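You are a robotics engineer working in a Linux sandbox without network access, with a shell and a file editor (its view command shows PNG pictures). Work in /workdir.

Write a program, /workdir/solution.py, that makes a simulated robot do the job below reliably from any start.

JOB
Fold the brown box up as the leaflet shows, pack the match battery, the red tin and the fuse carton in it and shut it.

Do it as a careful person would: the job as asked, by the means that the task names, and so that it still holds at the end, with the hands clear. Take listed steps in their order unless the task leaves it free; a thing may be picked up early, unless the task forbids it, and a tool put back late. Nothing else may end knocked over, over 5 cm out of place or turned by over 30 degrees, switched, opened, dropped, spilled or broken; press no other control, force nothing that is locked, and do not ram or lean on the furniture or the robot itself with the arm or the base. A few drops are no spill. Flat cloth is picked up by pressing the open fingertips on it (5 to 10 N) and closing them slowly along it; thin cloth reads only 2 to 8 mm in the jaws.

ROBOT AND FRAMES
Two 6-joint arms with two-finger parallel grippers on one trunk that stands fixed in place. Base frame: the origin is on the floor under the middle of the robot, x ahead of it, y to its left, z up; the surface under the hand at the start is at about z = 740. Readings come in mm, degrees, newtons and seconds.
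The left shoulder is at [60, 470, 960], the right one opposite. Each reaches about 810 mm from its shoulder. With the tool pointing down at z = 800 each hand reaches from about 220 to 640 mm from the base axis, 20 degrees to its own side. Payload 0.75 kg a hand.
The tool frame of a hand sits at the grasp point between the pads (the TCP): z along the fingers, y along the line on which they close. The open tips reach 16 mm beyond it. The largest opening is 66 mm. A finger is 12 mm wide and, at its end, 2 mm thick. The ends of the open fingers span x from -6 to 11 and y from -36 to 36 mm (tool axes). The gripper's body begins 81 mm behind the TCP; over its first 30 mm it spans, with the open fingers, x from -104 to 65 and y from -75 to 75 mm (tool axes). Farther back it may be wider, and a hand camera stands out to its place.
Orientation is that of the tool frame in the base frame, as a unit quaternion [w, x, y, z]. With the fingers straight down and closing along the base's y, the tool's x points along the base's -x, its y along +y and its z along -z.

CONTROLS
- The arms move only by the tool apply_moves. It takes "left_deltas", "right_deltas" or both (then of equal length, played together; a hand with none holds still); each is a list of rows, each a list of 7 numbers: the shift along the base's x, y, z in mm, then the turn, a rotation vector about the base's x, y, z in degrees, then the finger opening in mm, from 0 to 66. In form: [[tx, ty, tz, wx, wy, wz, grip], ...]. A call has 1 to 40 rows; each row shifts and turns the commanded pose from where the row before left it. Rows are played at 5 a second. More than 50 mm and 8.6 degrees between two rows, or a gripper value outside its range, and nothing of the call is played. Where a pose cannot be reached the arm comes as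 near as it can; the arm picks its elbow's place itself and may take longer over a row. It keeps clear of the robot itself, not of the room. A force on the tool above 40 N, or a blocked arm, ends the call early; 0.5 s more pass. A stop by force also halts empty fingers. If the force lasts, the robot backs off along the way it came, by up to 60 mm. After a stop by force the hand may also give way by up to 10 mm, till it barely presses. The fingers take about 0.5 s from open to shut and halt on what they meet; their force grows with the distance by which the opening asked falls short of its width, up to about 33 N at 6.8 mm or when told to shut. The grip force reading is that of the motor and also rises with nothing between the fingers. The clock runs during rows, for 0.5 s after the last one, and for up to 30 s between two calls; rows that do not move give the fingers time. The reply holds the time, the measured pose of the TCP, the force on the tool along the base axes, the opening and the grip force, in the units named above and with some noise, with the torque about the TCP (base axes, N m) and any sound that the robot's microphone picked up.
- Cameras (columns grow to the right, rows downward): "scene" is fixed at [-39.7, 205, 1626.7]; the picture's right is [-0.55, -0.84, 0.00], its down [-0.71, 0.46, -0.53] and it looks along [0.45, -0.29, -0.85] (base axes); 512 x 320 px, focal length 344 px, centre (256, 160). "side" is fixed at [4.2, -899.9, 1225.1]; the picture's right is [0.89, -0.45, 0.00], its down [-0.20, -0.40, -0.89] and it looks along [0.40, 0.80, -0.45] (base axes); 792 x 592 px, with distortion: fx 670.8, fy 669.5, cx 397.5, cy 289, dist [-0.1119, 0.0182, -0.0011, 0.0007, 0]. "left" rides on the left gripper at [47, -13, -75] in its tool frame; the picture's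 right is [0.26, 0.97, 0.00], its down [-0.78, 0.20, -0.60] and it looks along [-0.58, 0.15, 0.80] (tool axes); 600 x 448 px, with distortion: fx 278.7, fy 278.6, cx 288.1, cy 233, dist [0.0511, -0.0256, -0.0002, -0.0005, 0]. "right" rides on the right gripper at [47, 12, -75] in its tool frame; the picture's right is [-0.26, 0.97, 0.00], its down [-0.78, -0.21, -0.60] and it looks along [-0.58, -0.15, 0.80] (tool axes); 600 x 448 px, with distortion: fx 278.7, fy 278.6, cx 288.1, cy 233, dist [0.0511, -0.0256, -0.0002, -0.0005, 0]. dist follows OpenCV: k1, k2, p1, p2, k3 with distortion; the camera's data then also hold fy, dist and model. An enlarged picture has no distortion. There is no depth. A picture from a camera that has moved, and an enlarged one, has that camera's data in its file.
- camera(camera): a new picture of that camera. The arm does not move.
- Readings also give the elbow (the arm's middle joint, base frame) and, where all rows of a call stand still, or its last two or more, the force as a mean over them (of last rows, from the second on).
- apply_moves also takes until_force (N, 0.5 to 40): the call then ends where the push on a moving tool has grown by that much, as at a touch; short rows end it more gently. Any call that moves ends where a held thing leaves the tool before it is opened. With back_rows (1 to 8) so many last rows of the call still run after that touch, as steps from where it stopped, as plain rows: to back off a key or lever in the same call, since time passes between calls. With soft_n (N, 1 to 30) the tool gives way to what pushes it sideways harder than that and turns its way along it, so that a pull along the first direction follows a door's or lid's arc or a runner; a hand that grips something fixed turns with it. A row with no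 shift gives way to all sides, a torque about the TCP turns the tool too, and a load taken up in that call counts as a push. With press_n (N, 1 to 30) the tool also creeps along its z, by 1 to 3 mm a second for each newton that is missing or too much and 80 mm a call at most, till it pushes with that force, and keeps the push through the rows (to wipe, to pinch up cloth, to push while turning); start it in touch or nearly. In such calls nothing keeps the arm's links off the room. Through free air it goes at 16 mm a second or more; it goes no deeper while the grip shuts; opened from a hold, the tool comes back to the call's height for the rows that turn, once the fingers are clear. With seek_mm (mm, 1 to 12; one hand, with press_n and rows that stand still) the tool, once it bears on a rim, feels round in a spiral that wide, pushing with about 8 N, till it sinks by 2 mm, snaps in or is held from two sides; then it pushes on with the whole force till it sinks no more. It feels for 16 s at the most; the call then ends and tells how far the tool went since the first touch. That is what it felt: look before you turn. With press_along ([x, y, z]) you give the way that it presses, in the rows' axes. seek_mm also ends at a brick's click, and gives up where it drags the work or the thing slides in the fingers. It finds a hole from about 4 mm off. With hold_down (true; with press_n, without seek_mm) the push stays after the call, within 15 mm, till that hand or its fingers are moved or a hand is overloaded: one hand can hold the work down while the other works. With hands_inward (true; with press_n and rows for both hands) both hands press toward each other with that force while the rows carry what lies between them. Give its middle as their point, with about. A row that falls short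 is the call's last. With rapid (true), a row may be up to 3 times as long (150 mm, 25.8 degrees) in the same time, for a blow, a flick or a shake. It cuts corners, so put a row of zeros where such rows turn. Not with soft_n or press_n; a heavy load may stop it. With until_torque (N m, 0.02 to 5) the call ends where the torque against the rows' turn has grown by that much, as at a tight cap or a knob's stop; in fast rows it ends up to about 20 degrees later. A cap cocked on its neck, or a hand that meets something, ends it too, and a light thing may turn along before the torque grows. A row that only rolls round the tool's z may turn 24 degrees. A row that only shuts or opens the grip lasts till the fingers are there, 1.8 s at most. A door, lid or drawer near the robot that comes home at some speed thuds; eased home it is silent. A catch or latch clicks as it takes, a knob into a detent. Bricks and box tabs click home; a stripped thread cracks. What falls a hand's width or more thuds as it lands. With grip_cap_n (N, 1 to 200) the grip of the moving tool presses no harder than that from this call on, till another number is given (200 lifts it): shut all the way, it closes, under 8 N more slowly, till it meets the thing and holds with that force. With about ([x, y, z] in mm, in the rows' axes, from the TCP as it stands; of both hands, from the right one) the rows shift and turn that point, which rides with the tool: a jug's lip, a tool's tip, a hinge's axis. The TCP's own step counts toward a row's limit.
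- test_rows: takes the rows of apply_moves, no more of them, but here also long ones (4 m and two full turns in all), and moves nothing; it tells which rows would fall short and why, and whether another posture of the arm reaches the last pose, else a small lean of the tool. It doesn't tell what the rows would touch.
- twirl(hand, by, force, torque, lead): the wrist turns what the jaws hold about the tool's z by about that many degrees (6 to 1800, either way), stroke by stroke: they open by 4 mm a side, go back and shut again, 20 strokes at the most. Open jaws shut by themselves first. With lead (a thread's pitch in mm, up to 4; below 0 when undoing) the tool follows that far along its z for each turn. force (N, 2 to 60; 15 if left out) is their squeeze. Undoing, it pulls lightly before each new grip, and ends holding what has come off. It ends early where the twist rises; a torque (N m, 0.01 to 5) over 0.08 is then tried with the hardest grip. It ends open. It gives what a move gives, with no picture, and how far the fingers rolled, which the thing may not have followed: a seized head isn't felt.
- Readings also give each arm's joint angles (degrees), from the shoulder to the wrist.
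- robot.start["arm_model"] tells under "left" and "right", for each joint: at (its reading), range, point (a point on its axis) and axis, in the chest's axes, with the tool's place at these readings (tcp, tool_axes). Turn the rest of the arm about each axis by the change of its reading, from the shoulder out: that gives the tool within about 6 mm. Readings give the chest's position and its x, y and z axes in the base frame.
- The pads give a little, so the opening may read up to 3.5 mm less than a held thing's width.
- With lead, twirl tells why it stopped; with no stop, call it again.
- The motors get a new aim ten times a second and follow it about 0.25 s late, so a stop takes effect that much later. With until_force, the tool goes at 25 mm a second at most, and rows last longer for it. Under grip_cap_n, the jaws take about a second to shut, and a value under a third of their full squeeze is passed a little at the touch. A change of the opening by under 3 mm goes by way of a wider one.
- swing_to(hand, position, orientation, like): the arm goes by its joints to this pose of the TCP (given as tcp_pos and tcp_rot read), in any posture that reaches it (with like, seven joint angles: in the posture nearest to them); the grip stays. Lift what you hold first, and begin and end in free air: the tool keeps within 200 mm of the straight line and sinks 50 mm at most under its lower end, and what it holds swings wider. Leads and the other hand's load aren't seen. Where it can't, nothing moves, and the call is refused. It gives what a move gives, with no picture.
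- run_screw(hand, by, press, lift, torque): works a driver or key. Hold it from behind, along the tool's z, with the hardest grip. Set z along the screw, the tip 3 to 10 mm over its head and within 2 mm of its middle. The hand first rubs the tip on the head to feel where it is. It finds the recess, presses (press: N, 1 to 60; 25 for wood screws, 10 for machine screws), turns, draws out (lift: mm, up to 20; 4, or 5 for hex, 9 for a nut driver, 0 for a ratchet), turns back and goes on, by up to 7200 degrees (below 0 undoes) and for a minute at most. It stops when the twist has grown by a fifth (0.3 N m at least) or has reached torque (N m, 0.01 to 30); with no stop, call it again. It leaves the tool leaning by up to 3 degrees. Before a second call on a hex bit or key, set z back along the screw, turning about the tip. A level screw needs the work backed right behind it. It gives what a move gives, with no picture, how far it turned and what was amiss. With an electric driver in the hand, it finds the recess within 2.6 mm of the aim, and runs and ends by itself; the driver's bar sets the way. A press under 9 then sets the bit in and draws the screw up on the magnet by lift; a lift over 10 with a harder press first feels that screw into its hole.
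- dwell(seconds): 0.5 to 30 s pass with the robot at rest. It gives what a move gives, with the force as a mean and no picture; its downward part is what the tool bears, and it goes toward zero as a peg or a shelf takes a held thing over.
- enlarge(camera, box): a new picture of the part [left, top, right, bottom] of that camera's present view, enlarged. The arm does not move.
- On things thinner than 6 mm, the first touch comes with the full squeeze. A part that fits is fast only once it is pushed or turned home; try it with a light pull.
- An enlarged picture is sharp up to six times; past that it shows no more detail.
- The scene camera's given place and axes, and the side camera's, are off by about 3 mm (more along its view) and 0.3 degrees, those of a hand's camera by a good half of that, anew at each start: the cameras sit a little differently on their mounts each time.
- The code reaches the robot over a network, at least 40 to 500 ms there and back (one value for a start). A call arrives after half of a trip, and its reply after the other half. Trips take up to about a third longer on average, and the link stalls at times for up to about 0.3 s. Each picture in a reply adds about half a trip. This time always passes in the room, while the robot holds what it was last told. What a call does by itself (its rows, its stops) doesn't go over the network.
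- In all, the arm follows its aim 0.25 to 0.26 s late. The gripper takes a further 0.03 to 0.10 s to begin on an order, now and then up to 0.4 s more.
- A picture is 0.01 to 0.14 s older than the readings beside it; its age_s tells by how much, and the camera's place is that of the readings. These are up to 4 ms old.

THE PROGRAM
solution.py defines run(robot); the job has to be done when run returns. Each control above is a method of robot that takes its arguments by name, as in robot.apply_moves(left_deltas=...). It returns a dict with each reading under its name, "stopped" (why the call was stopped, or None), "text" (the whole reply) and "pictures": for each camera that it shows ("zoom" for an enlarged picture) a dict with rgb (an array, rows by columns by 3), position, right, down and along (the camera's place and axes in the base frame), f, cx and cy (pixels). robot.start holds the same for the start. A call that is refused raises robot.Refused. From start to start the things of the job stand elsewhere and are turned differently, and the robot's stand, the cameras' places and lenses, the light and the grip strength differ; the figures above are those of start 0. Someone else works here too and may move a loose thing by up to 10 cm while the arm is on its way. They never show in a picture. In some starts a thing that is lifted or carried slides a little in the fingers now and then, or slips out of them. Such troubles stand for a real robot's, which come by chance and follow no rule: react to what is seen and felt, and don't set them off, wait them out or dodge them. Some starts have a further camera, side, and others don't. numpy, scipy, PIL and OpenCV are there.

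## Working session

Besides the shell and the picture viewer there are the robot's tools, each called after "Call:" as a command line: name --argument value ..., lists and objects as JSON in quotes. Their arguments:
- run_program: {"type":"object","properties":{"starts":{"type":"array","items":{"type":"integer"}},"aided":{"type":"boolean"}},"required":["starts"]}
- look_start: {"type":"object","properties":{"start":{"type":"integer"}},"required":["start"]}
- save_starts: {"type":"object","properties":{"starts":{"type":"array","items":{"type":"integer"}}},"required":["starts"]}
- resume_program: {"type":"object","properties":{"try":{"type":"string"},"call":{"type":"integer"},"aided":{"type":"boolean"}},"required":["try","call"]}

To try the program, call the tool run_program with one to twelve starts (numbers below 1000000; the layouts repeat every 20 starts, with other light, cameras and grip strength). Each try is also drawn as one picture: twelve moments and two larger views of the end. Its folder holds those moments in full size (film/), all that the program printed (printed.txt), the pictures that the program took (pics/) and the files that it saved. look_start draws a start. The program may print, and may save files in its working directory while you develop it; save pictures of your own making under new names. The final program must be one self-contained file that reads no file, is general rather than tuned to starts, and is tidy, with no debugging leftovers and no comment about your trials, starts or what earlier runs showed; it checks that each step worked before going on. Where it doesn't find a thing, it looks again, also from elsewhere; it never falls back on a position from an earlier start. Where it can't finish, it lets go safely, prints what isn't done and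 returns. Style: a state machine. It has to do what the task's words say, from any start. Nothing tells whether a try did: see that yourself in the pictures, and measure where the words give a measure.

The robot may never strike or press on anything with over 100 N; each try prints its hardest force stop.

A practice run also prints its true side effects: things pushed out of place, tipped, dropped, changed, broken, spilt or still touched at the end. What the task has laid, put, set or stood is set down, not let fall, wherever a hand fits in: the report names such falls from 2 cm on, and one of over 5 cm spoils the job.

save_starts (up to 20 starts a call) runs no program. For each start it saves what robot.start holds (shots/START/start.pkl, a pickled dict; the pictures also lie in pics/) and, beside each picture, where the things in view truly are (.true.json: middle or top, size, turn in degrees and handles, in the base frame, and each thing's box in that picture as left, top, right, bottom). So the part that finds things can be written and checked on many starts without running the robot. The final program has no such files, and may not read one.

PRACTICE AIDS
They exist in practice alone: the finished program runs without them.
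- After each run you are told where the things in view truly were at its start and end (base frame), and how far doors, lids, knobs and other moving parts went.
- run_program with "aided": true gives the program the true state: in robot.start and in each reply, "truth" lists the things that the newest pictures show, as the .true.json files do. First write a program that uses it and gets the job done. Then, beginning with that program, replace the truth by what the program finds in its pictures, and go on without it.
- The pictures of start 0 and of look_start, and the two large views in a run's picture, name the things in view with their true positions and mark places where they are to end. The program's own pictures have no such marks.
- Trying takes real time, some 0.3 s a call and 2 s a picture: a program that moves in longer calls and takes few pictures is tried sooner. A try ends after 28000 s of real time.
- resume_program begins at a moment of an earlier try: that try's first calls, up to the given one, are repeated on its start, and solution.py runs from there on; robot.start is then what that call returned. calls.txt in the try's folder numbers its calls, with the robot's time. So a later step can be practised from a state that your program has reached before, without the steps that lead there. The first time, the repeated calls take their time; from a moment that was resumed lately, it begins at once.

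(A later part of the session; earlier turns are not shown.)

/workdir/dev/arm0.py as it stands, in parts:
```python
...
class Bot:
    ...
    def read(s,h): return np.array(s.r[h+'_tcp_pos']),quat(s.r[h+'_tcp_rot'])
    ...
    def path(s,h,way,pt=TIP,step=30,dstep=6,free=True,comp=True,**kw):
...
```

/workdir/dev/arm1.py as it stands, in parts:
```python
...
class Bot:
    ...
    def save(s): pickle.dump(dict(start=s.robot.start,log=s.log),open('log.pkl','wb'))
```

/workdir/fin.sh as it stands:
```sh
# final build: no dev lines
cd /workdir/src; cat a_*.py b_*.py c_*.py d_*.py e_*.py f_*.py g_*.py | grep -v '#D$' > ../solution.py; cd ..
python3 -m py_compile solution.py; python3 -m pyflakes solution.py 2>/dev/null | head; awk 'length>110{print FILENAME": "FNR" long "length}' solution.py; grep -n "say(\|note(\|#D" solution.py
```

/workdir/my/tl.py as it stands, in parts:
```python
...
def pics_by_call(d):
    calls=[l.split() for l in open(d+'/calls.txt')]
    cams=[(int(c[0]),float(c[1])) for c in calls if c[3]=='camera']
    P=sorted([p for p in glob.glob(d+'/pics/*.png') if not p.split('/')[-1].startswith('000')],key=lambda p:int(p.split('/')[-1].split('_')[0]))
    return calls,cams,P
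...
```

View /workdir/my/front_tries.png

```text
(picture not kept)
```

```bash
cd /workdir; sed -n '1,/^class Lid/p' src/f_pack.py; cat > my/ends.py <<'E'
import sys,re; sys.path.insert(0,'/workdir/my')
from tl import *
rows=[]
for d in sys.argv[1:]:
    calls,cams,P=pics_by_call(d)
    t=min(float(m[1]) for m in re.finditer(r'At (\d+) s: shut the lid',open(d+'/printed.txt').read()))
    k=max(j for j,c in enumerate(cams) if c[1]<=t+.55)
    while cams[k][0]-cams[k-1][0]==1: k-=1
    rows.append((d.split('start')[-1],P[k],P[-1]))
W=Image.new('RGB',(330*6,246*((len(rows)+2)//3)))
for i,(n,a,b) in enumerate(rows):
    for j,p in enumerate((a,b)):
        im=Image.open(p).convert('RGB').crop((70,0,530,343)).resize((330,246)); ImageDraw.Draw(im).text((4,4),n,fill=(255,255,0)); W.paste(im,(660*(i%3)+330*j,246*(i//3)))
W.save('my/ends.png')
E
python3 my/ends.py runs/110_start*
```

```text
# ---------------------------------------------------------------- packing

GRASP_HEIGHT = 4.0    # of the fingertips over an item's underside


def clearance(point, outlines):
    """How far a point lies from the nearest of some outlines, seen from above."""
    return min([-cv2.pointPolygonTest(np.float32(outline[:, :2]), tuple(point[:2].tolist()), True)
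                for outline in outlines] + [np.inf])


def grasp(hand, item, obstacles, pitches):
    """The most upright way, and of those the roomiest, to hold an item across its width, or None."""
    away = atan2(*(item.centre - hand.shoulder)[1::-1])
    yaws = away + vec(0, 30, -30, 60, -60, 90) if item.round else [away + wrap(item.yaw - away, 180)]
    point, half = item.centre + GRASP_HEIGHT * Z, item.size[1] / 2 + 10

    def room(turn):
        return min(20, *[clearance(point + side * turn[:, 1], obstacles) for side in (-half, half)])

    for pitch in pitches:
        turns = [hand.easiest(point, leaning(upright(level(yaw)), level(yaw), pitch)) for yaw in yaws]
        turns = [turn for turn in turns
                 if room(turn) > 2 and all(hand.reaches(point + up * Z, turn) for up in (0, 70))]
        if turns:
            return max(turns, key=room)
    return None


def holds(hand):
    return 12 < hand.gap < 64 and hand.squeeze > 4


def pick_up(hand, item, turn, confirm):
    """Tells whether the item is in the hand."""
    point = item.centre + GRASP_HEIGHT * Z
    hand.travel(point + 60 * Z, turn, OPEN)
    confirm()
    hand.settle(point + 28 * Z, turn, within=2.5)
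    hand.move(Goal(grip=item.size[1] + 20), Goal(point), step=12)
    note("around", hand)  #D
    hand.move(Goal(grip=0, rows=4), grip_cap_n=22)
    note("gripped", hand)  #D
    return holds(hand)


def carry(hand, item, turn, spot, yaw, lift):
    """Lift the held item, take it over a spot, turned as told or end for end, and set it down.

    Tells whether it stayed in the hand.
    """
    point = spot + GRASP_HEIGHT * Z
    spins = range(-90, 91, 15) if item.round else [yaw - item.yaw + half for half in (0, 180)]
    choices = [(abs(wrap(spin)), about_z(spin) @ turn) for spin in spins]
    choices = [choice for choice in choices
               if all(hand.reaches(point + up * Z, choice[1], 1) for up in (0, lift))]
    if not choices:
        raise Trouble(f"the {item.name} cannot be set down there")
    turn = min(choices, key=lambda choice: choice[0])[1]
    hand.move(Goal(hand.at() + 30 * Z), step=20)
    if holds(hand):
        hand.move(Goal(vec(*hand.at()[:2], point[2] + lift)), Goal(point + lift * Z, turn), step=25)
    if holds(hand):
        hand.settle(point + 26 * Z, turn, within=3)
        hand.move(Goal(point + 4 * Z), Goal(point - Z), Goal(force=-5 * Z, rows=2), step=8)
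    note("set", hand)  #D
    stayed = holds(hand)
    hand.push(Goal(force=-2 * Z, grip=min(OPEN, item.size[1] + 14), rows=3), grip_cap_n=FULL_GRIP)
    hand.rise(spot[2] + 80)
    return stayed


# ---------------------------------------------------------------- the lid

class Lid:
```

View /workdir/my/ends.png

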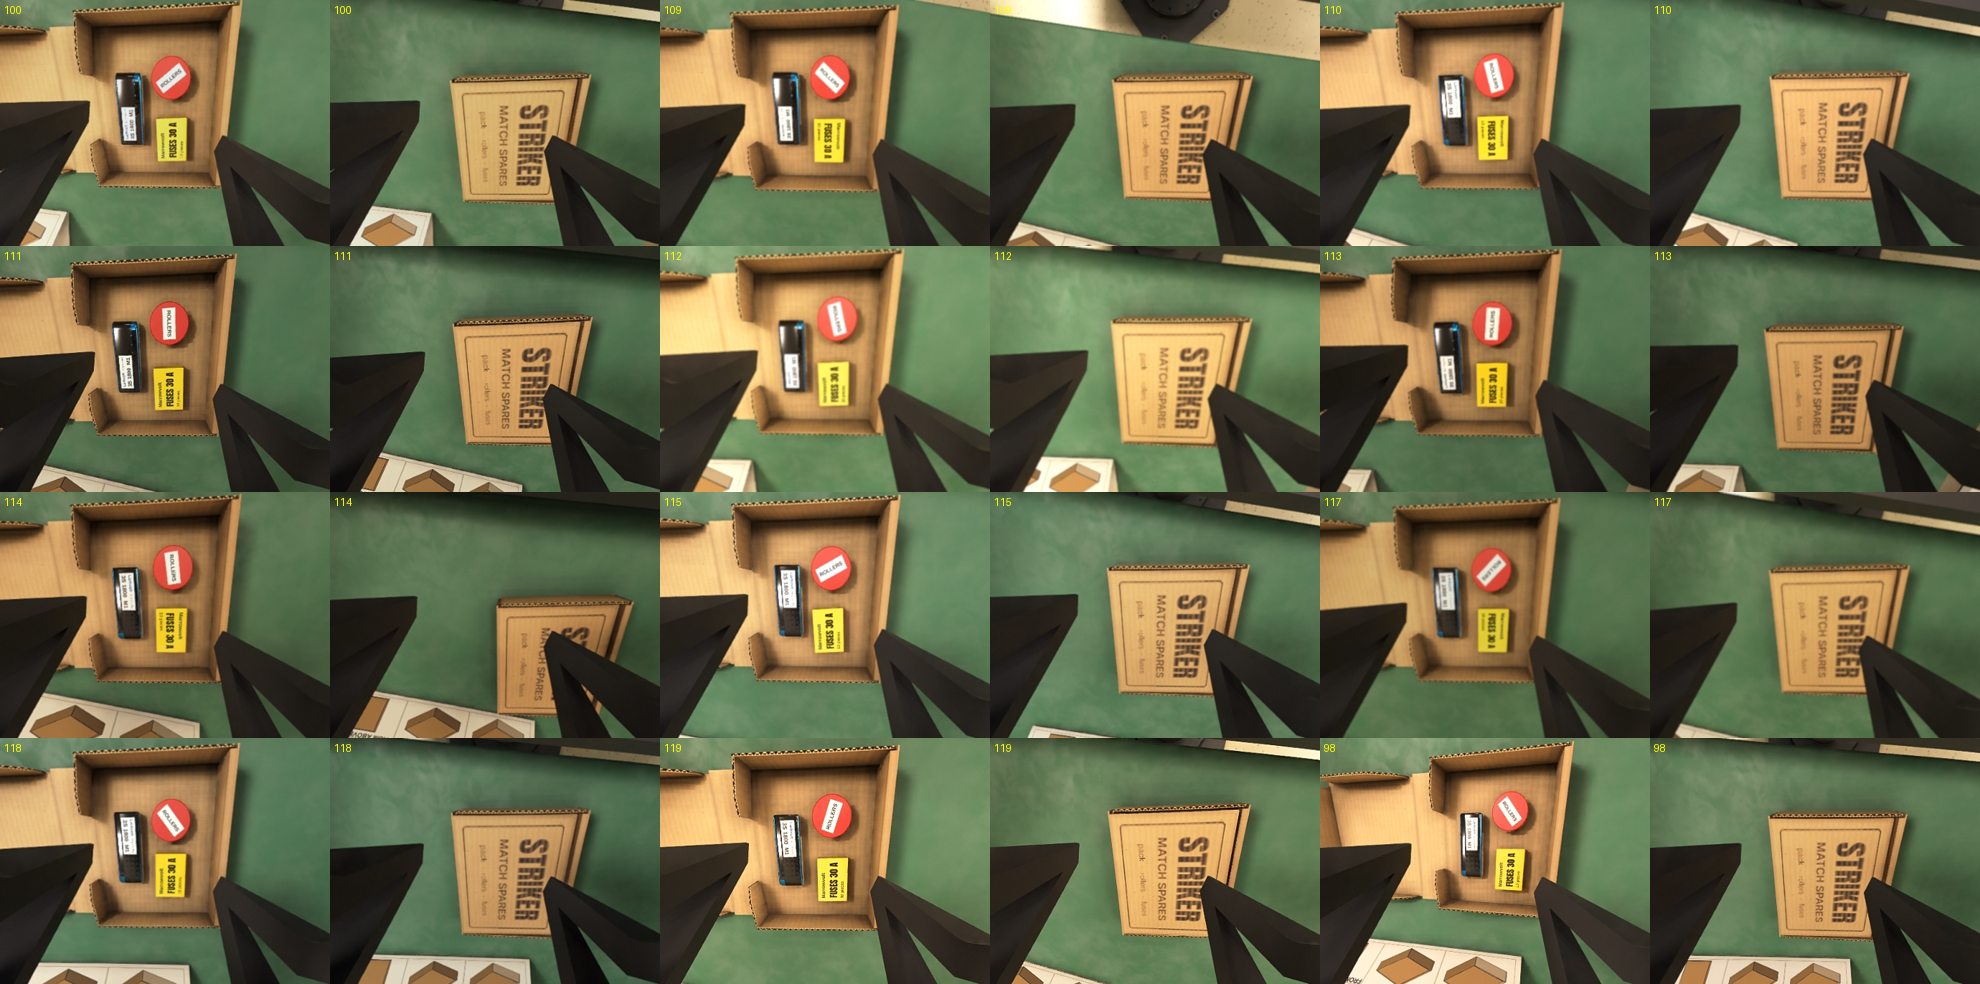

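```bash
cd /workdir; sh fin.sh; cp solution.py my/final_v5.py; cp -r src src_final_v5; diff my/final_v4.py my/final_v5.py
```

```text
610c610
<         self.warmth = r - g
---
>         self.warmth, self.paleness = r - g, b / np.maximum(r, 1)
614a615,620
>         self.boxlike = self.table * (self.card - self.mat)      # the floor may look like card
> 
>     def discount_paper(self, box):
>         """In warm light the leaflet passes for card, but it is paler than the box."""
>         own = self.paleness[self.cover(box) * self.sure_card > 0]
>         self.boxlike[(self.paleness > np.median(np.r_[own, 1]) + .17) & (self.card > 0)] = 0
882,883c888,889
<         """How much more card than mat the box covers; beside the table the floor may look like card."""
<         return sum(float((view.cover(box) * view.table * (view.card - view.mat)).sum()) for view in views)
---
>         """How much more card than mat the box covers."""
>         return sum(float((view.cover(box) * view.boxlike).sum()) for view in views)
897a904,905
>         for view in views:
>             view.discount_paper(box.bent(back=90, lid=90))
```

Call:
run_program --starts '[120,121,122,123,124,125,126,127,128,133,134,136]' --aided false

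```text
start 120: the program ran to its end; ended at 1117 s after 714 calls; force stops 4, the hardest at 45 N; side effects: none; picture: runs/112_start120/film.png
truly, at the start (base frame, mm): brown box middle [327.0, -145.0, 741.0], turned 159.0 degrees; match battery middle [519.0, 178.0, 749.0], turned 97.0 degrees; brown box inside top [326.0, -147.0, 743.0], turned 159.0 degrees; red tin middle [451.0, 98.0, 751.0], turned 135.0 degrees; fuse carton middle [327.0, 149.0, 750.0], turned -114.0 degrees; brown box left side middle [445.0, -192.0, 741.0], turned to 0.0 degrees (shut 90.0, open 0.0); brown box back wall middle [286.0, -250.0, 741.0], turned to -0.0 degrees (shut 90.0, open 0.0); brown box left back ear middle [404.0, -296.0, 741.0], turned to 0.0 degrees (shut 90.0, open 0.0); brown box inner wall middle [389.0, 13.0, 741.0], turned to -0.0 degrees (shut 90.0, open 0.0); brown box wall top middle [378.0, -14.0, 741.0], turned to -0.0 degrees (shut 90.0, open 0.0); brown box front wall middle [368.0, -41.0, 741.0], turned to -0.0 degrees (shut 90.0, open 0.0); brown box left front ear middle [486.0, -87.0, 741.0], turned to -0.0 degrees (shut 90.0, open 0.0); brown box right front ear middle [250.0, 6.0, 741.0], turned to -0.0 degrees (shut 90.0, open 0.0); brown box lid middle [246.0, -349.0, 741.0], turned to -0.0 degrees (shut 90.0, open 0.0); brown box left lid wing middle [354.0, -395.0, 741.0], turned to 0.0 degrees (shut 90.0, open 0.0); brown box right side middle [208.0, -99.0, 741.0], turned to 0.0 degrees (shut 90.0, open 0.0)
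truly, at the end (base frame, mm): brown box middle [362.0, 51.0, 741.0], turned -172.0 degrees; match battery middle [370.0, 14.0, 752.0], turned 98.0 degrees; brown box inside top [363.0, 49.0, 743.0], turned -172.0 degrees; red tin middle [321.0, 66.0, 754.0], turned 133.0 degrees; fuse carton middle [396.0, 79.0, 753.0], turned -173.0 degrees; brown box wall top middle [351.0, 134.0, 793.0], turned to 89.3 degrees (shut 90.0, open 0.0); brown box front wall middle [351.0, 137.0, 767.0], turned to 89.4 degrees (shut 90.0, open 0.0); brown box right front ear middle [280.0, 124.0, 767.0], turned to 89.6 degrees (shut 90.0, open 0.0); brown box inner wall middle [352.0, 130.0, 768.0], turned to 89.9 degrees (shut 90.0, open 0.0); brown box lid flap middle [352.0, 126.0, 765.0], turned to 86.5 degrees (shut 90.0, open 0.0); brown box left front ear middle [423.0, 143.0, 767.0], turned to 89.6 degrees (shut 90.0, open 0.0); brown box lid middle [363.0, 45.0, 789.0], turned to 93.5 degrees (shut 90.0, open 0.0); brown box right side middle [262.0, 37.0, 767.0], turned to 89.6 degrees (shut 90.0, open 0.0); brown box right lid wing middle [267.0, 34.0, 769.0], turned to 90.9 degrees (shut 90.0, open 0.0); brown box left lid wing middle [458.0, 60.0, 769.0], turned to 92.1 degrees (shut 90.0, open 0.0); brown box left side middle [463.0, 64.0, 767.0], turned to 89.6 degrees (shut 90.0, open 0.0)
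truly, parts that move: brown box left side turns from 90 (shut) to 0 (open) degrees: 0 at the start, 0 to 148.3 on the way, 89.6 at the end; brown box back wall turns from 90 (shut) to 0 (open) degrees: -0 at the start, -1.6 to 90.5 on the way, 88.8 at the end; brown box left back ear turns from 90 (shut) to 0 (open) degrees: 0 at the start, -27.2 to 160.4 on the way, 89.5 at the end; brown box inner wall turns from 90 (shut) to 0 (open) degrees: -0 at the start, -0.1 to 128 on the way, 89.9 at the end; brown box wall top turns from 90 (shut) to 0 (open) degrees: -0 at the start, -0.8 to 91.4 on the way, 89.3 at the end; brown box front wall turns from 90 (shut) to 0 (open) degrees: -0 at the start, -4.7 to 90.6 on the way, 89.4 at the end; brown box left front ear turns from 90 (shut) to 0 (open) degrees: -0 at the start, -27 to 158.4 on the way, 89.6 at the end; brown box right front ear turns from 90 (shut) to 0 (open) degrees: -0 at the start, -24.5 to 159.9 on the way, 89.6 at the end
At 0 s: find the blank
At 52 s: make room for folding
At 97 s: make room for folding
At 117 s: make room for folding
At 134 s: make room for folding
At 134 s: raise the far side wall
At 208 s: raise the far side wall
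At 269 s: raise the near side wall
At 362 s: raise the near side wall
At 405 s: turn the four ears in
At 523 s: crease the inner wall
At 590 s: roll the front wall over and lock it
At 717 s: raise the far wing
At 798 s: raise the near wing
At 887 s: raise the flap
At 953 s: pack the battery, the tin and the carton
At 979 s: pack the battery, the tin and the carton
At 996 s: pack the battery, the tin and the carton
At 1013 s: pack the battery, the tin and the carton
At 1029 s: shut the lid
The box is folded, packed and shut.

start 121: the program ran to its end; ended at 1199 s after 687 calls; force stops 5, the hardest at 41 N; side effects: none; picture: runs/112_start121/film.png
truly, at the start (base frame, mm): brown box middle [462.0, -164.0, 741.0], turned 178.0 degrees; match battery middle [319.0, 148.0, 749.0], turned -50.0 degrees; brown box inside top [462.0, -165.0, 743.0], turned 178.0 degrees; red tin middle [488.0, 269.0, 751.0], turned -146.0 degrees; fuse carton middle [520.0, 76.0, 750.0], turned -30.0 degrees; brown box right side middle [335.0, -159.0, 741.0], turned to 0.0 degrees (shut 90.0, open 0.0); brown box right front ear middle [338.0, -47.0, 741.0], turned to -0.0 degrees (shut 90.0, open 0.0); brown box inner wall middle [467.0, 6.0, 741.0], turned to -0.0 degrees (shut 90.0, open 0.0); brown box wall top middle [466.0, -23.0, 741.0], turned to -0.0 degrees (shut 90.0, open 0.0); brown box front wall middle [465.0, -51.0, 741.0], turned to -0.0 degrees (shut 90.0, open 0.0); brown box right back ear middle [331.0, -271.0, 741.0], turned to 0.0 degrees (shut 90.0, open 0.0); brown box back wall middle [458.0, -276.0, 741.0], turned to -0.0 degrees (shut 90.0, open 0.0); brown box left front ear middle [592.0, -55.0, 741.0], turned to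 -0.0 degrees (shut 90.0, open 0.0); brown box left side middle [589.0, -168.0, 741.0], turned to 0.0 degrees (shut 90.0, open 0.0); brown box right lid wing middle [337.0, -382.0, 741.0], turned to 0.0 degrees (shut 90.0, open 0.0); brown box lid middle [454.0, -383.0, 741.0], turned to 0.0 degrees (shut 90.0, open 0.0)
truly, at the end (base frame, mm): brown box middle [351.0, 60.0, 741.0], turned -172.0 degrees; match battery middle [356.0, 22.0, 752.0], turned -83.0 degrees; brown box inside top [351.0, 58.0, 743.0], turned -172.0 degrees; red tin middle [305.0, 77.0, 754.0], turned -145.0 degrees; fuse carton middle [386.0, 88.0, 753.0], turned 8.0 degrees; brown box wall top middle [338.0, 143.0, 793.0], turned to 87.6 degrees (shut 90.0, open 0.0); brown box front wall middle [338.0, 146.0, 767.0], turned to 89.4 degrees (shut 90.0, open 0.0); brown box inner wall middle [339.0, 139.0, 768.0], turned to 91.6 degrees (shut 90.0, open 0.0); brown box right front ear middle [267.0, 132.0, 767.0], turned to 89.6 degrees (shut 90.0, open 0.0); brown box lid flap middle [340.0, 134.0, 765.0], turned to 85.2 degrees (shut 90.0, open 0.0); brown box left front ear middle [410.0, 153.0, 767.0], turned to 89.6 degrees (shut 90.0, open 0.0); brown box lid middle [352.0, 53.0, 789.0], turned to 94.5 degrees (shut 90.0, open 0.0); brown box right side middle [250.0, 45.0, 767.0], turned to 89.7 degrees (shut 90.0, open 0.0); brown box right lid wing middle [256.0, 41.0, 769.0], turned to 92.2 degrees (shut 90.0, open 0.0); brown box left side middle [451.0, 75.0, 767.0], turned to 89.9 degrees (shut 90.0, open 0.0); brown box left lid wing middle [446.0, 69.0, 769.0], turned to 92.8 degrees (shut 90.0, open 0.0)
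truly, parts that move: brown box right side turns from 90 (shut) to 0 (open) degrees: 0 at the start, 0 to 151.5 on the way, 89.7 at the end; brown box right front ear turns from 90 (shut) to 0 (open) degrees: -0 at the start, -37.3 to 158.6 on the way, 89.6 at the end; brown box inner wall turns from 90 (shut) to 0 (open) degrees: -0 at the start, -0 to 126.7 on the way, 91.6 at the end; brown box wall top turns from 90 (shut) to 0 (open) degrees: -0 at the start, -0.7 to 89.3 on the way, 87.6 at the end; brown box front wall turns from 90 (shut) to 0 (open) degrees: -0 at the start, -5.2 to 90.5 on the way, 89.4 at the end; brown box right back ear turns from 90 (shut) to 0 (open) degrees: 0 at the start, -37.6 to 161.1 on the way, 89.5 at the end; brown box back wall turns from 90 (shut) to 0 (open) degrees: -0 at the start, -1.6 to 90.5 on the way, 87.7 at the end; brown box left front ear turns from 90 (shut) to 0 (open) degrees: -0 at the start, -42.7 to 157.2 on the way, 89.6 at the end
At 0 s: find the blank
At 55 s: make room for folding
At 118 s: make room for folding
At 144 s: make room for folding
At 144 s: raise the far side wall
At 223 s: raise the far side wall
At 287 s: raise the near side wall
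At 386 s: turn the four ears in
At 518 s: crease the inner wall
At 583 s: roll the front wall over and lock it
At 718 s: raise the far wing
At 797 s: raise the near wing
At 849 s: raise the near wing
At 935 s: raise the flap
At 1000 s: pack the battery, the tin and the carton
At 1042 s: pack the battery, the tin and the carton
At 1062 s: pack the battery, the tin and the carton
At 1082 s: pack the battery, the tin and the carton
At 1100 s: shut the lid
The box is folded, packed and shut.

start 122: the program ran to its end; ended at 1021 s after 682 calls; force stops 1, the hardest at 40 N; side effects: none; picture: runs/112_start122/film.png
truly, at the start (base frame, mm): brown box middle [322.0, -166.0, 741.0], turned 169.0 degrees; match battery middle [558.0, 130.0, 749.0], turned -164.0 degrees; brown box inside top [322.0, -168.0, 743.0], turned 169.0 degrees; red tin middle [435.0, 80.0, 751.0], turned 169.0 degrees; fuse carton middle [427.0, 231.0, 750.0], turned -15.0 degrees; brown box left side middle [447.0, -190.0, 741.0], turned to 0.0 degrees (shut 90.0, open 0.0); brown box left back ear middle [426.0, -300.0, 741.0], turned to 0.0 degrees (shut 90.0, open 0.0); brown box back wall middle [301.0, -277.0, 741.0], turned to -0.0 degrees (shut 90.0, open 0.0); brown box left front ear middle [468.0, -79.0, 741.0], turned to -0.0 degrees (shut 90.0, open 0.0); brown box front wall middle [343.0, -56.0, 741.0], turned to -0.0 degrees (shut 90.0, open 0.0); brown box left lid wing middle [396.0, -407.0, 741.0], turned to 0.0 degrees (shut 90.0, open 0.0); brown box lid middle [281.0, -382.0, 741.0], turned to 0.0 degrees (shut 90.0, open 0.0); leaflet middle [678.0, -263.0, 873.0], turned -101.0 degrees; brown box wall top middle [349.0, -28.0, 741.0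], turned to -0.0 degrees (shut 90.0, open 0.0); brown box right side middle [197.0, -143.0, 741.0], turned to 0.0 degrees (shut 90.0, open 0.0); brown box right front ear middle [218.0, -32.0, 741.0], turned to -0.0 degrees (shut 90.0, open 0.0)
truly, at the end (base frame, mm): brown box middle [345.0, 64.0, 741.0], turned -172.0 degrees; match battery middle [354.0, 32.0, 752.0], turned -82.0 degrees; brown box inside top [345.0, 62.0, 743.0], turned -172.0 degrees; red tin middle [301.0, 86.0, 754.0], turned 170.0 degrees; fuse carton middle [378.0, 95.0, 753.0], turned 8.0 degrees; brown box wall top middle [333.0, 147.0, 793.0], turned to 89.4 degrees (shut 90.0, open 0.0); brown box front wall middle [333.0, 150.0, 767.0], turned to 89.4 degrees (shut 90.0, open 0.0); brown box inner wall middle [334.0, 143.0, 768.0], turned to 89.8 degrees (shut 90.0, open 0.0); brown box right front ear middle [262.0, 137.0, 767.0], turned to 89.6 degrees (shut 90.0, open 0.0); brown box lid flap middle [334.0, 139.0, 766.0], turned to 87.0 degrees (shut 90.0, open 0.0); brown box left front ear middle [405.0, 157.0, 767.0], turned to 89.6 degrees (shut 90.0, open 0.0); brown box lid middle [346.0, 58.0, 790.0], turned to 93.0 degrees (shut 90.0, open 0.0); brown box right side middle [244.0, 50.0, 767.0], turned to 89.5 degrees (shut 90.0, open 0.0); brown box right lid wing middle [249.0, 47.0, 770.0], turned to 90.5 degrees (shut 90.0, open 0.0); brown box left lid wing middle [441.0, 74.0, 770.0], turned to 91.8 degrees (shut 90.0, open 0.0); brown box left side middle [446.0, 78.0, 767.0], turned to 89.5 degrees (shut 90.0, open 0.0)
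truly, parts that move: brown box left side turns from 90 (shut) to 0 (open) degrees: 0 at the start, 0 to 147.7 on the way, 89.5 at the end; brown box left back ear turns from 90 (shut) to 0 (open) degrees: 0 at the start, -25.9 to 159.4 on the way, 89.5 at the end; brown box back wall turns from 90 (shut) to 0 (open) degrees: -0 at the start, -1.7 to 90.5 on the way, 88.8 at the end; brown box left front ear turns from 90 (shut) to 0 (open) degrees: -0 at the start, -25.7 to 160.6 on the way, 89.6 at the end; brown box front wall turns from 90 (shut) to 0 (open) degrees: -0 at the start, -3.2 to 90.6 on the way, 89.4 at the end; brown box left lid wing turns from 90 (shut) to 0 (open) degrees: 0 at the start, 0 to 172 on the way, 91.8 at the end; brown box lid turns from 90 (shut) to 0 (open) degrees: 0 at the start, -0.6 to 93 on the way, 93 at the end; brown box wall top turns from 90 (shut) to 0 (open) degrees: -0 at the start, -1 to 95.2 on the way, 89.4 at the end
At 0 s: find the blank
At 48 s: make room for folding
At 89 s: make room for folding
At 106 s: make room for folding
At 127 s: make room for folding
At 127 s: raise the far side wall
At 198 s: raise the far side wall
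At 256 s: raise the near side wall
At 340 s: turn the four ears in
At 454 s: crease the inner wall
At 519 s: roll the front wall over and lock it
At 633 s: raise the far wing
At 702 s: raise the near wing
At 791 s: raise the flap
At 849 s: pack the battery, the tin and the carton
At 886 s: pack the battery, the tin and the carton
At 903 s: pack the battery, the tin and the carton
At 920 s: pack the battery, the tin and the carton
At 935 s: shut the lid
The box is folded, packed and shut.

start 123: the program ran to its end; ended at 1114 s after 647 calls; force stops 2, the hardest at 40 N; side effects: none; picture: runs/112_start123/film.png
truly, at the start (base frame, mm): brown box middle [385.0, -55.0, 741.0], turned 163.0 degrees; match battery middle [336.0, 195.0, 749.0], turned 171.0 degrees; brown box inside top [385.0, -56.0, 743.0], turned 163.0 degrees; red tin middle [445.0, 331.0, 751.0], turned -166.0 degrees; fuse carton middle [617.0, 95.0, 750.0], turned -134.0 degrees; brown box right side middle [264.0, -17.0, 741.0], turned to 0.0 degrees (shut 90.0, open 0.0); brown box right back ear middle [231.0, -124.0, 741.0], turned to 0.0 degrees (shut 90.0, open 0.0); brown box back wall middle [352.0, -162.0, 741.0], turned to -0.0 degrees (shut 90.0, open 0.0); brown box inner wall middle [435.0, 107.0, 741.0], turned to -0.0 degrees (shut 90.0, open 0.0); brown box right front ear middle [297.0, 90.0, 741.0], turned to -0.0 degrees (shut 90.0, open 0.0); brown box wall top middle [427.0, 80.0, 741.0], turned to -0.0 degrees (shut 90.0, open 0.0); brown box front wall middle [418.0, 52.0, 741.0], turned to -0.0 degrees (shut 90.0, open 0.0); brown box right lid wing middle [208.0, -233.0, 741.0], turned to 0.0 degrees (shut 90.0, open 0.0); brown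 box lid middle [320.0, -264.0, 741.0], turned to 0.0 degrees (shut 90.0, open 0.0); brown box left side middle [507.0, -93.0, 741.0], turned to 0.0 degrees (shut 90.0, open 0.0); brown box left back ear middle [473.0, -199.0, 741.0], turned to 0.0 degrees (shut 90.0, open 0.0)
truly, at the end (base frame, mm): brown box middle [351.0, 58.0, 741.0], turned -174.0 degrees; match battery middle [355.0, 19.0, 752.0], turned 96.0 degrees; brown box inside top [351.0, 57.0, 743.0], turned -174.0 degrees; red tin middle [310.0, 75.0, 754.0], turned -167.0 degrees; fuse carton middle [389.0, 84.0, 753.0], turned -174.0 degrees; brown box wall top middle [342.0, 141.0, 792.0], turned to 91.8 degrees (shut 90.0, open 0.0); brown box front wall middle [342.0, 145.0, 767.0], turned to 89.4 degrees (shut 90.0, open 0.0); brown box right front ear middle [270.0, 133.0, 767.0], turned to 89.6 degrees (shut 90.0, open 0.0); brown box inner wall middle [342.0, 138.0, 767.0], turned to 87.4 degrees (shut 90.0, open 0.0); brown box lid flap middle [343.0, 133.0, 765.0], turned to 85.1 degrees (shut 90.0, open 0.0); brown box left front ear middle [414.0, 149.0, 767.0], turned to 89.6 degrees (shut 90.0, open 0.0); brown box lid middle [352.0, 51.0, 789.0], turned to 94.6 degrees (shut 90.0, open 0.0); brown box right side middle [250.0, 47.0, 767.0], turned to 89.7 degrees (shut 90.0, open 0.0); brown box right lid wing middle [256.0, 43.0, 769.0], turned to 93.2 degrees (shut 90.0, open 0.0); brown box left side middle [452.0, 69.0, 767.0], turned to 89.7 degrees (shut 90.0, open 0.0); brown box left lid wing middle [447.0, 64.0, 769.0], turned to 91.9 degrees (shut 90.0, open 0.0)
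truly, parts that move: brown box right side turns from 90 (shut) to 0 (open) degrees: 0 at the start, 0 to 149.2 on the way, 89.7 at the end; brown box right back ear turns from 90 (shut) to 0 (open) degrees: 0 at the start, -29.3 to 161.2 on the way, 89.5 at the end; brown box back wall turns from 90 (shut) to 0 (open) degrees: -0 at the start, -1.7 to 90.5 on the way, 87.7 at the end; brown box inner wall turns from 90 (shut) to 0 (open) degrees: -0 at the start, -0 to 131.8 on the way, 87.4 at the end; brown box right front ear turns from 90 (shut) to 0 (open) degrees: -0 at the start, -29.1 to 160.4 on the way, 89.6 at the end; brown box wall top turns from 90 (shut) to 0 (open) degrees: -0 at the start, -1 to 95.2 on the way, 91.8 at the end; brown box front wall turns from 90 (shut) to 0 (open) degrees: -0 at the start, -4.9 to 90.5 on the way, 89.4 at the end; brown box right lid wing turns from 90 (shut) to 0 (open) degrees: 0 at the start, 0 to 172 on the way, 93.2 at the end
At 0 s: find the blank
At 60 s: make room for folding
At 121 s: make room for folding
At 142 s: make room for folding
At 164 s: make room for folding
At 164 s: raise the far side wall
At 265 s: raise the near side wall
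At 357 s: turn the four ears in
At 484 s: crease the inner wall
At 547 s: roll the front wall over and lock it
At 673 s: raise the far wing
At 754 s: raise the near wing
At 859 s: raise the flap
At 920 s: pack the battery, the tin and the carton
At 961 s: pack the battery, the tin and the carton
At 981 s: pack the battery, the tin and the carton
At 1001 s: pack the battery, the tin and the carton
At 1018 s: shut the lid
The box is folded, packed and shut.

start 124: the program ran to its end; ended at 1244 s after 673 calls; force stops 5, the hardest at 45 N; side effects: none; picture: runs/112_start124/film.png
truly, at the start (base frame, mm): brown box middle [363.0, -121.0, 741.0], turned 158.0 degrees; match battery middle [261.0, 126.0, 749.0], turned -57.0 degrees; brown box inside top [363.0, -122.0, 743.0], turned 158.0 degrees; red tin middle [470.0, 124.0, 751.0], turned 22.0 degrees; fuse carton middle [563.0, 92.0, 750.0], turned 99.0 degrees; brown box right side middle [246.0, -73.0, 741.0], turned to 0.0 degrees (shut 90.0, open 0.0); brown box front wall middle [406.0, -17.0, 741.0], turned to -0.0 degrees (shut 90.0, open 0.0); brown box back wall middle [321.0, -225.0, 741.0], turned to -0.0 degrees (shut 90.0, open 0.0); brown box right front ear middle [288.0, 31.0, 741.0], turned to -0.0 degrees (shut 90.0, open 0.0); brown box wall top middle [417.0, 10.0, 741.0], turned to -0.0 degrees (shut 90.0, open 0.0); brown box right back ear middle [203.0, -176.0, 741.0], turned to 0.0 degrees (shut 90.0, open 0.0); brown box left side middle [481.0, -169.0, 741.0], turned to 0.0 degrees (shut 90.0, open 0.0); brown box inner wall middle [428.0, 36.0, 741.0], turned to -0.0 degrees (shut 90.0, open 0.0); brown box left front ear middle [523.0, -65.0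, 741.0], turned to -0.0 degrees (shut 90.0, open 0.0); brown box left back ear middle [438.0, -272.0, 741.0], turned to 0.0 degrees (shut 90.0, open 0.0); brown box lid middle [280.0, -324.0, 741.0], turned to 0.0 degrees (shut 90.0, open 0.0)
truly, at the end (base frame, mm): brown box middle [360.0, 57.0, 741.0], turned -172.0 degrees; match battery middle [367.0, 20.0, 752.0], turned -83.0 degrees; brown box inside top [361.0, 55.0, 743.0], turned -172.0 degrees; red tin middle [318.0, 77.0, 754.0], turned 22.0 degrees; fuse carton middle [396.0, 84.0, 753.0], turned -172.0 degrees; brown box wall top middle [349.0, 140.0, 792.0], turned to 92.1 degrees (shut 90.0, open 0.0); brown box front wall middle [349.0, 143.0, 767.0], turned to 89.4 degrees (shut 90.0, open 0.0); brown box right front ear middle [278.0, 130.0, 767.0], turned to 89.6 degrees (shut 90.0, open 0.0); brown box inner wall middle [350.0, 136.0, 767.0], turned to 87.1 degrees (shut 90.0, open 0.0); brown box lid flap middle [351.0, 131.0, 765.0], turned to 85.2 degrees (shut 90.0, open 0.0); brown box left front ear middle [421.0, 149.0, 767.0], turned to 89.6 degrees (shut 90.0, open 0.0); brown box lid middle [361.0, 50.0, 789.0], turned to 94.5 degrees (shut 90.0, open 0.0); brown box right side middle [260.0, 43.0, 767.0], turned to 89.7 degrees (shut 90.0, open 0.0); brown box right lid wing middle [266.0, 40.0, 769.0], turned to 93.3 degrees (shut 90.0, open 0.0); brown box left side middle [461.0, 70.0, 767.0], turned to 89.7 degrees (shut 90.0, open 0.0); brown box left lid wing middle [456.0, 65.0, 769.0], turned to 92.8 degrees (shut 90.0, open 0.0)
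truly, parts that move: brown box right side turns from 90 (shut) to 0 (open) degrees: 0 at the start, 0 to 149 on the way, 89.7 at the end; brown box front wall turns from 90 (shut) to 0 (open) degrees: -0 at the start, -5.9 to 90.5 on the way, 89.4 at the end; brown box back wall turns from 90 (shut) to 0 (open) degrees: -0 at the start, -1.6 to 90.5 on the way, 87.7 at the end; brown box right front ear turns from 90 (shut) to 0 (open) degrees: -0 at the start, -28.5 to 159.3 on the way, 89.6 at the end; brown box wall top turns from 90 (shut) to 0 (open) degrees: -0 at the start, -0.7 to 94.7 on the way, 92.1 at the end; brown box right back ear turns from 90 (shut) to 0 (open) degrees: 0 at the start, -28.7 to 160.6 on the way, 89.5 at the end; brown box left side turns from 90 (shut) to 0 (open) degrees: 0 at the start, 0 to 145.8 on the way, 89.7 at the end; brown box inner wall turns from 90 (shut) to 0 (open) degrees: -0 at the start, -0 to 123 on the way, 87.1 at the end
At 0 s: find the blank
At 64 s: make room for folding
At 128 s: make room for folding
At 152 s: make room for folding
At 174 s: make room for folding
At 174 s: raise the far side wall
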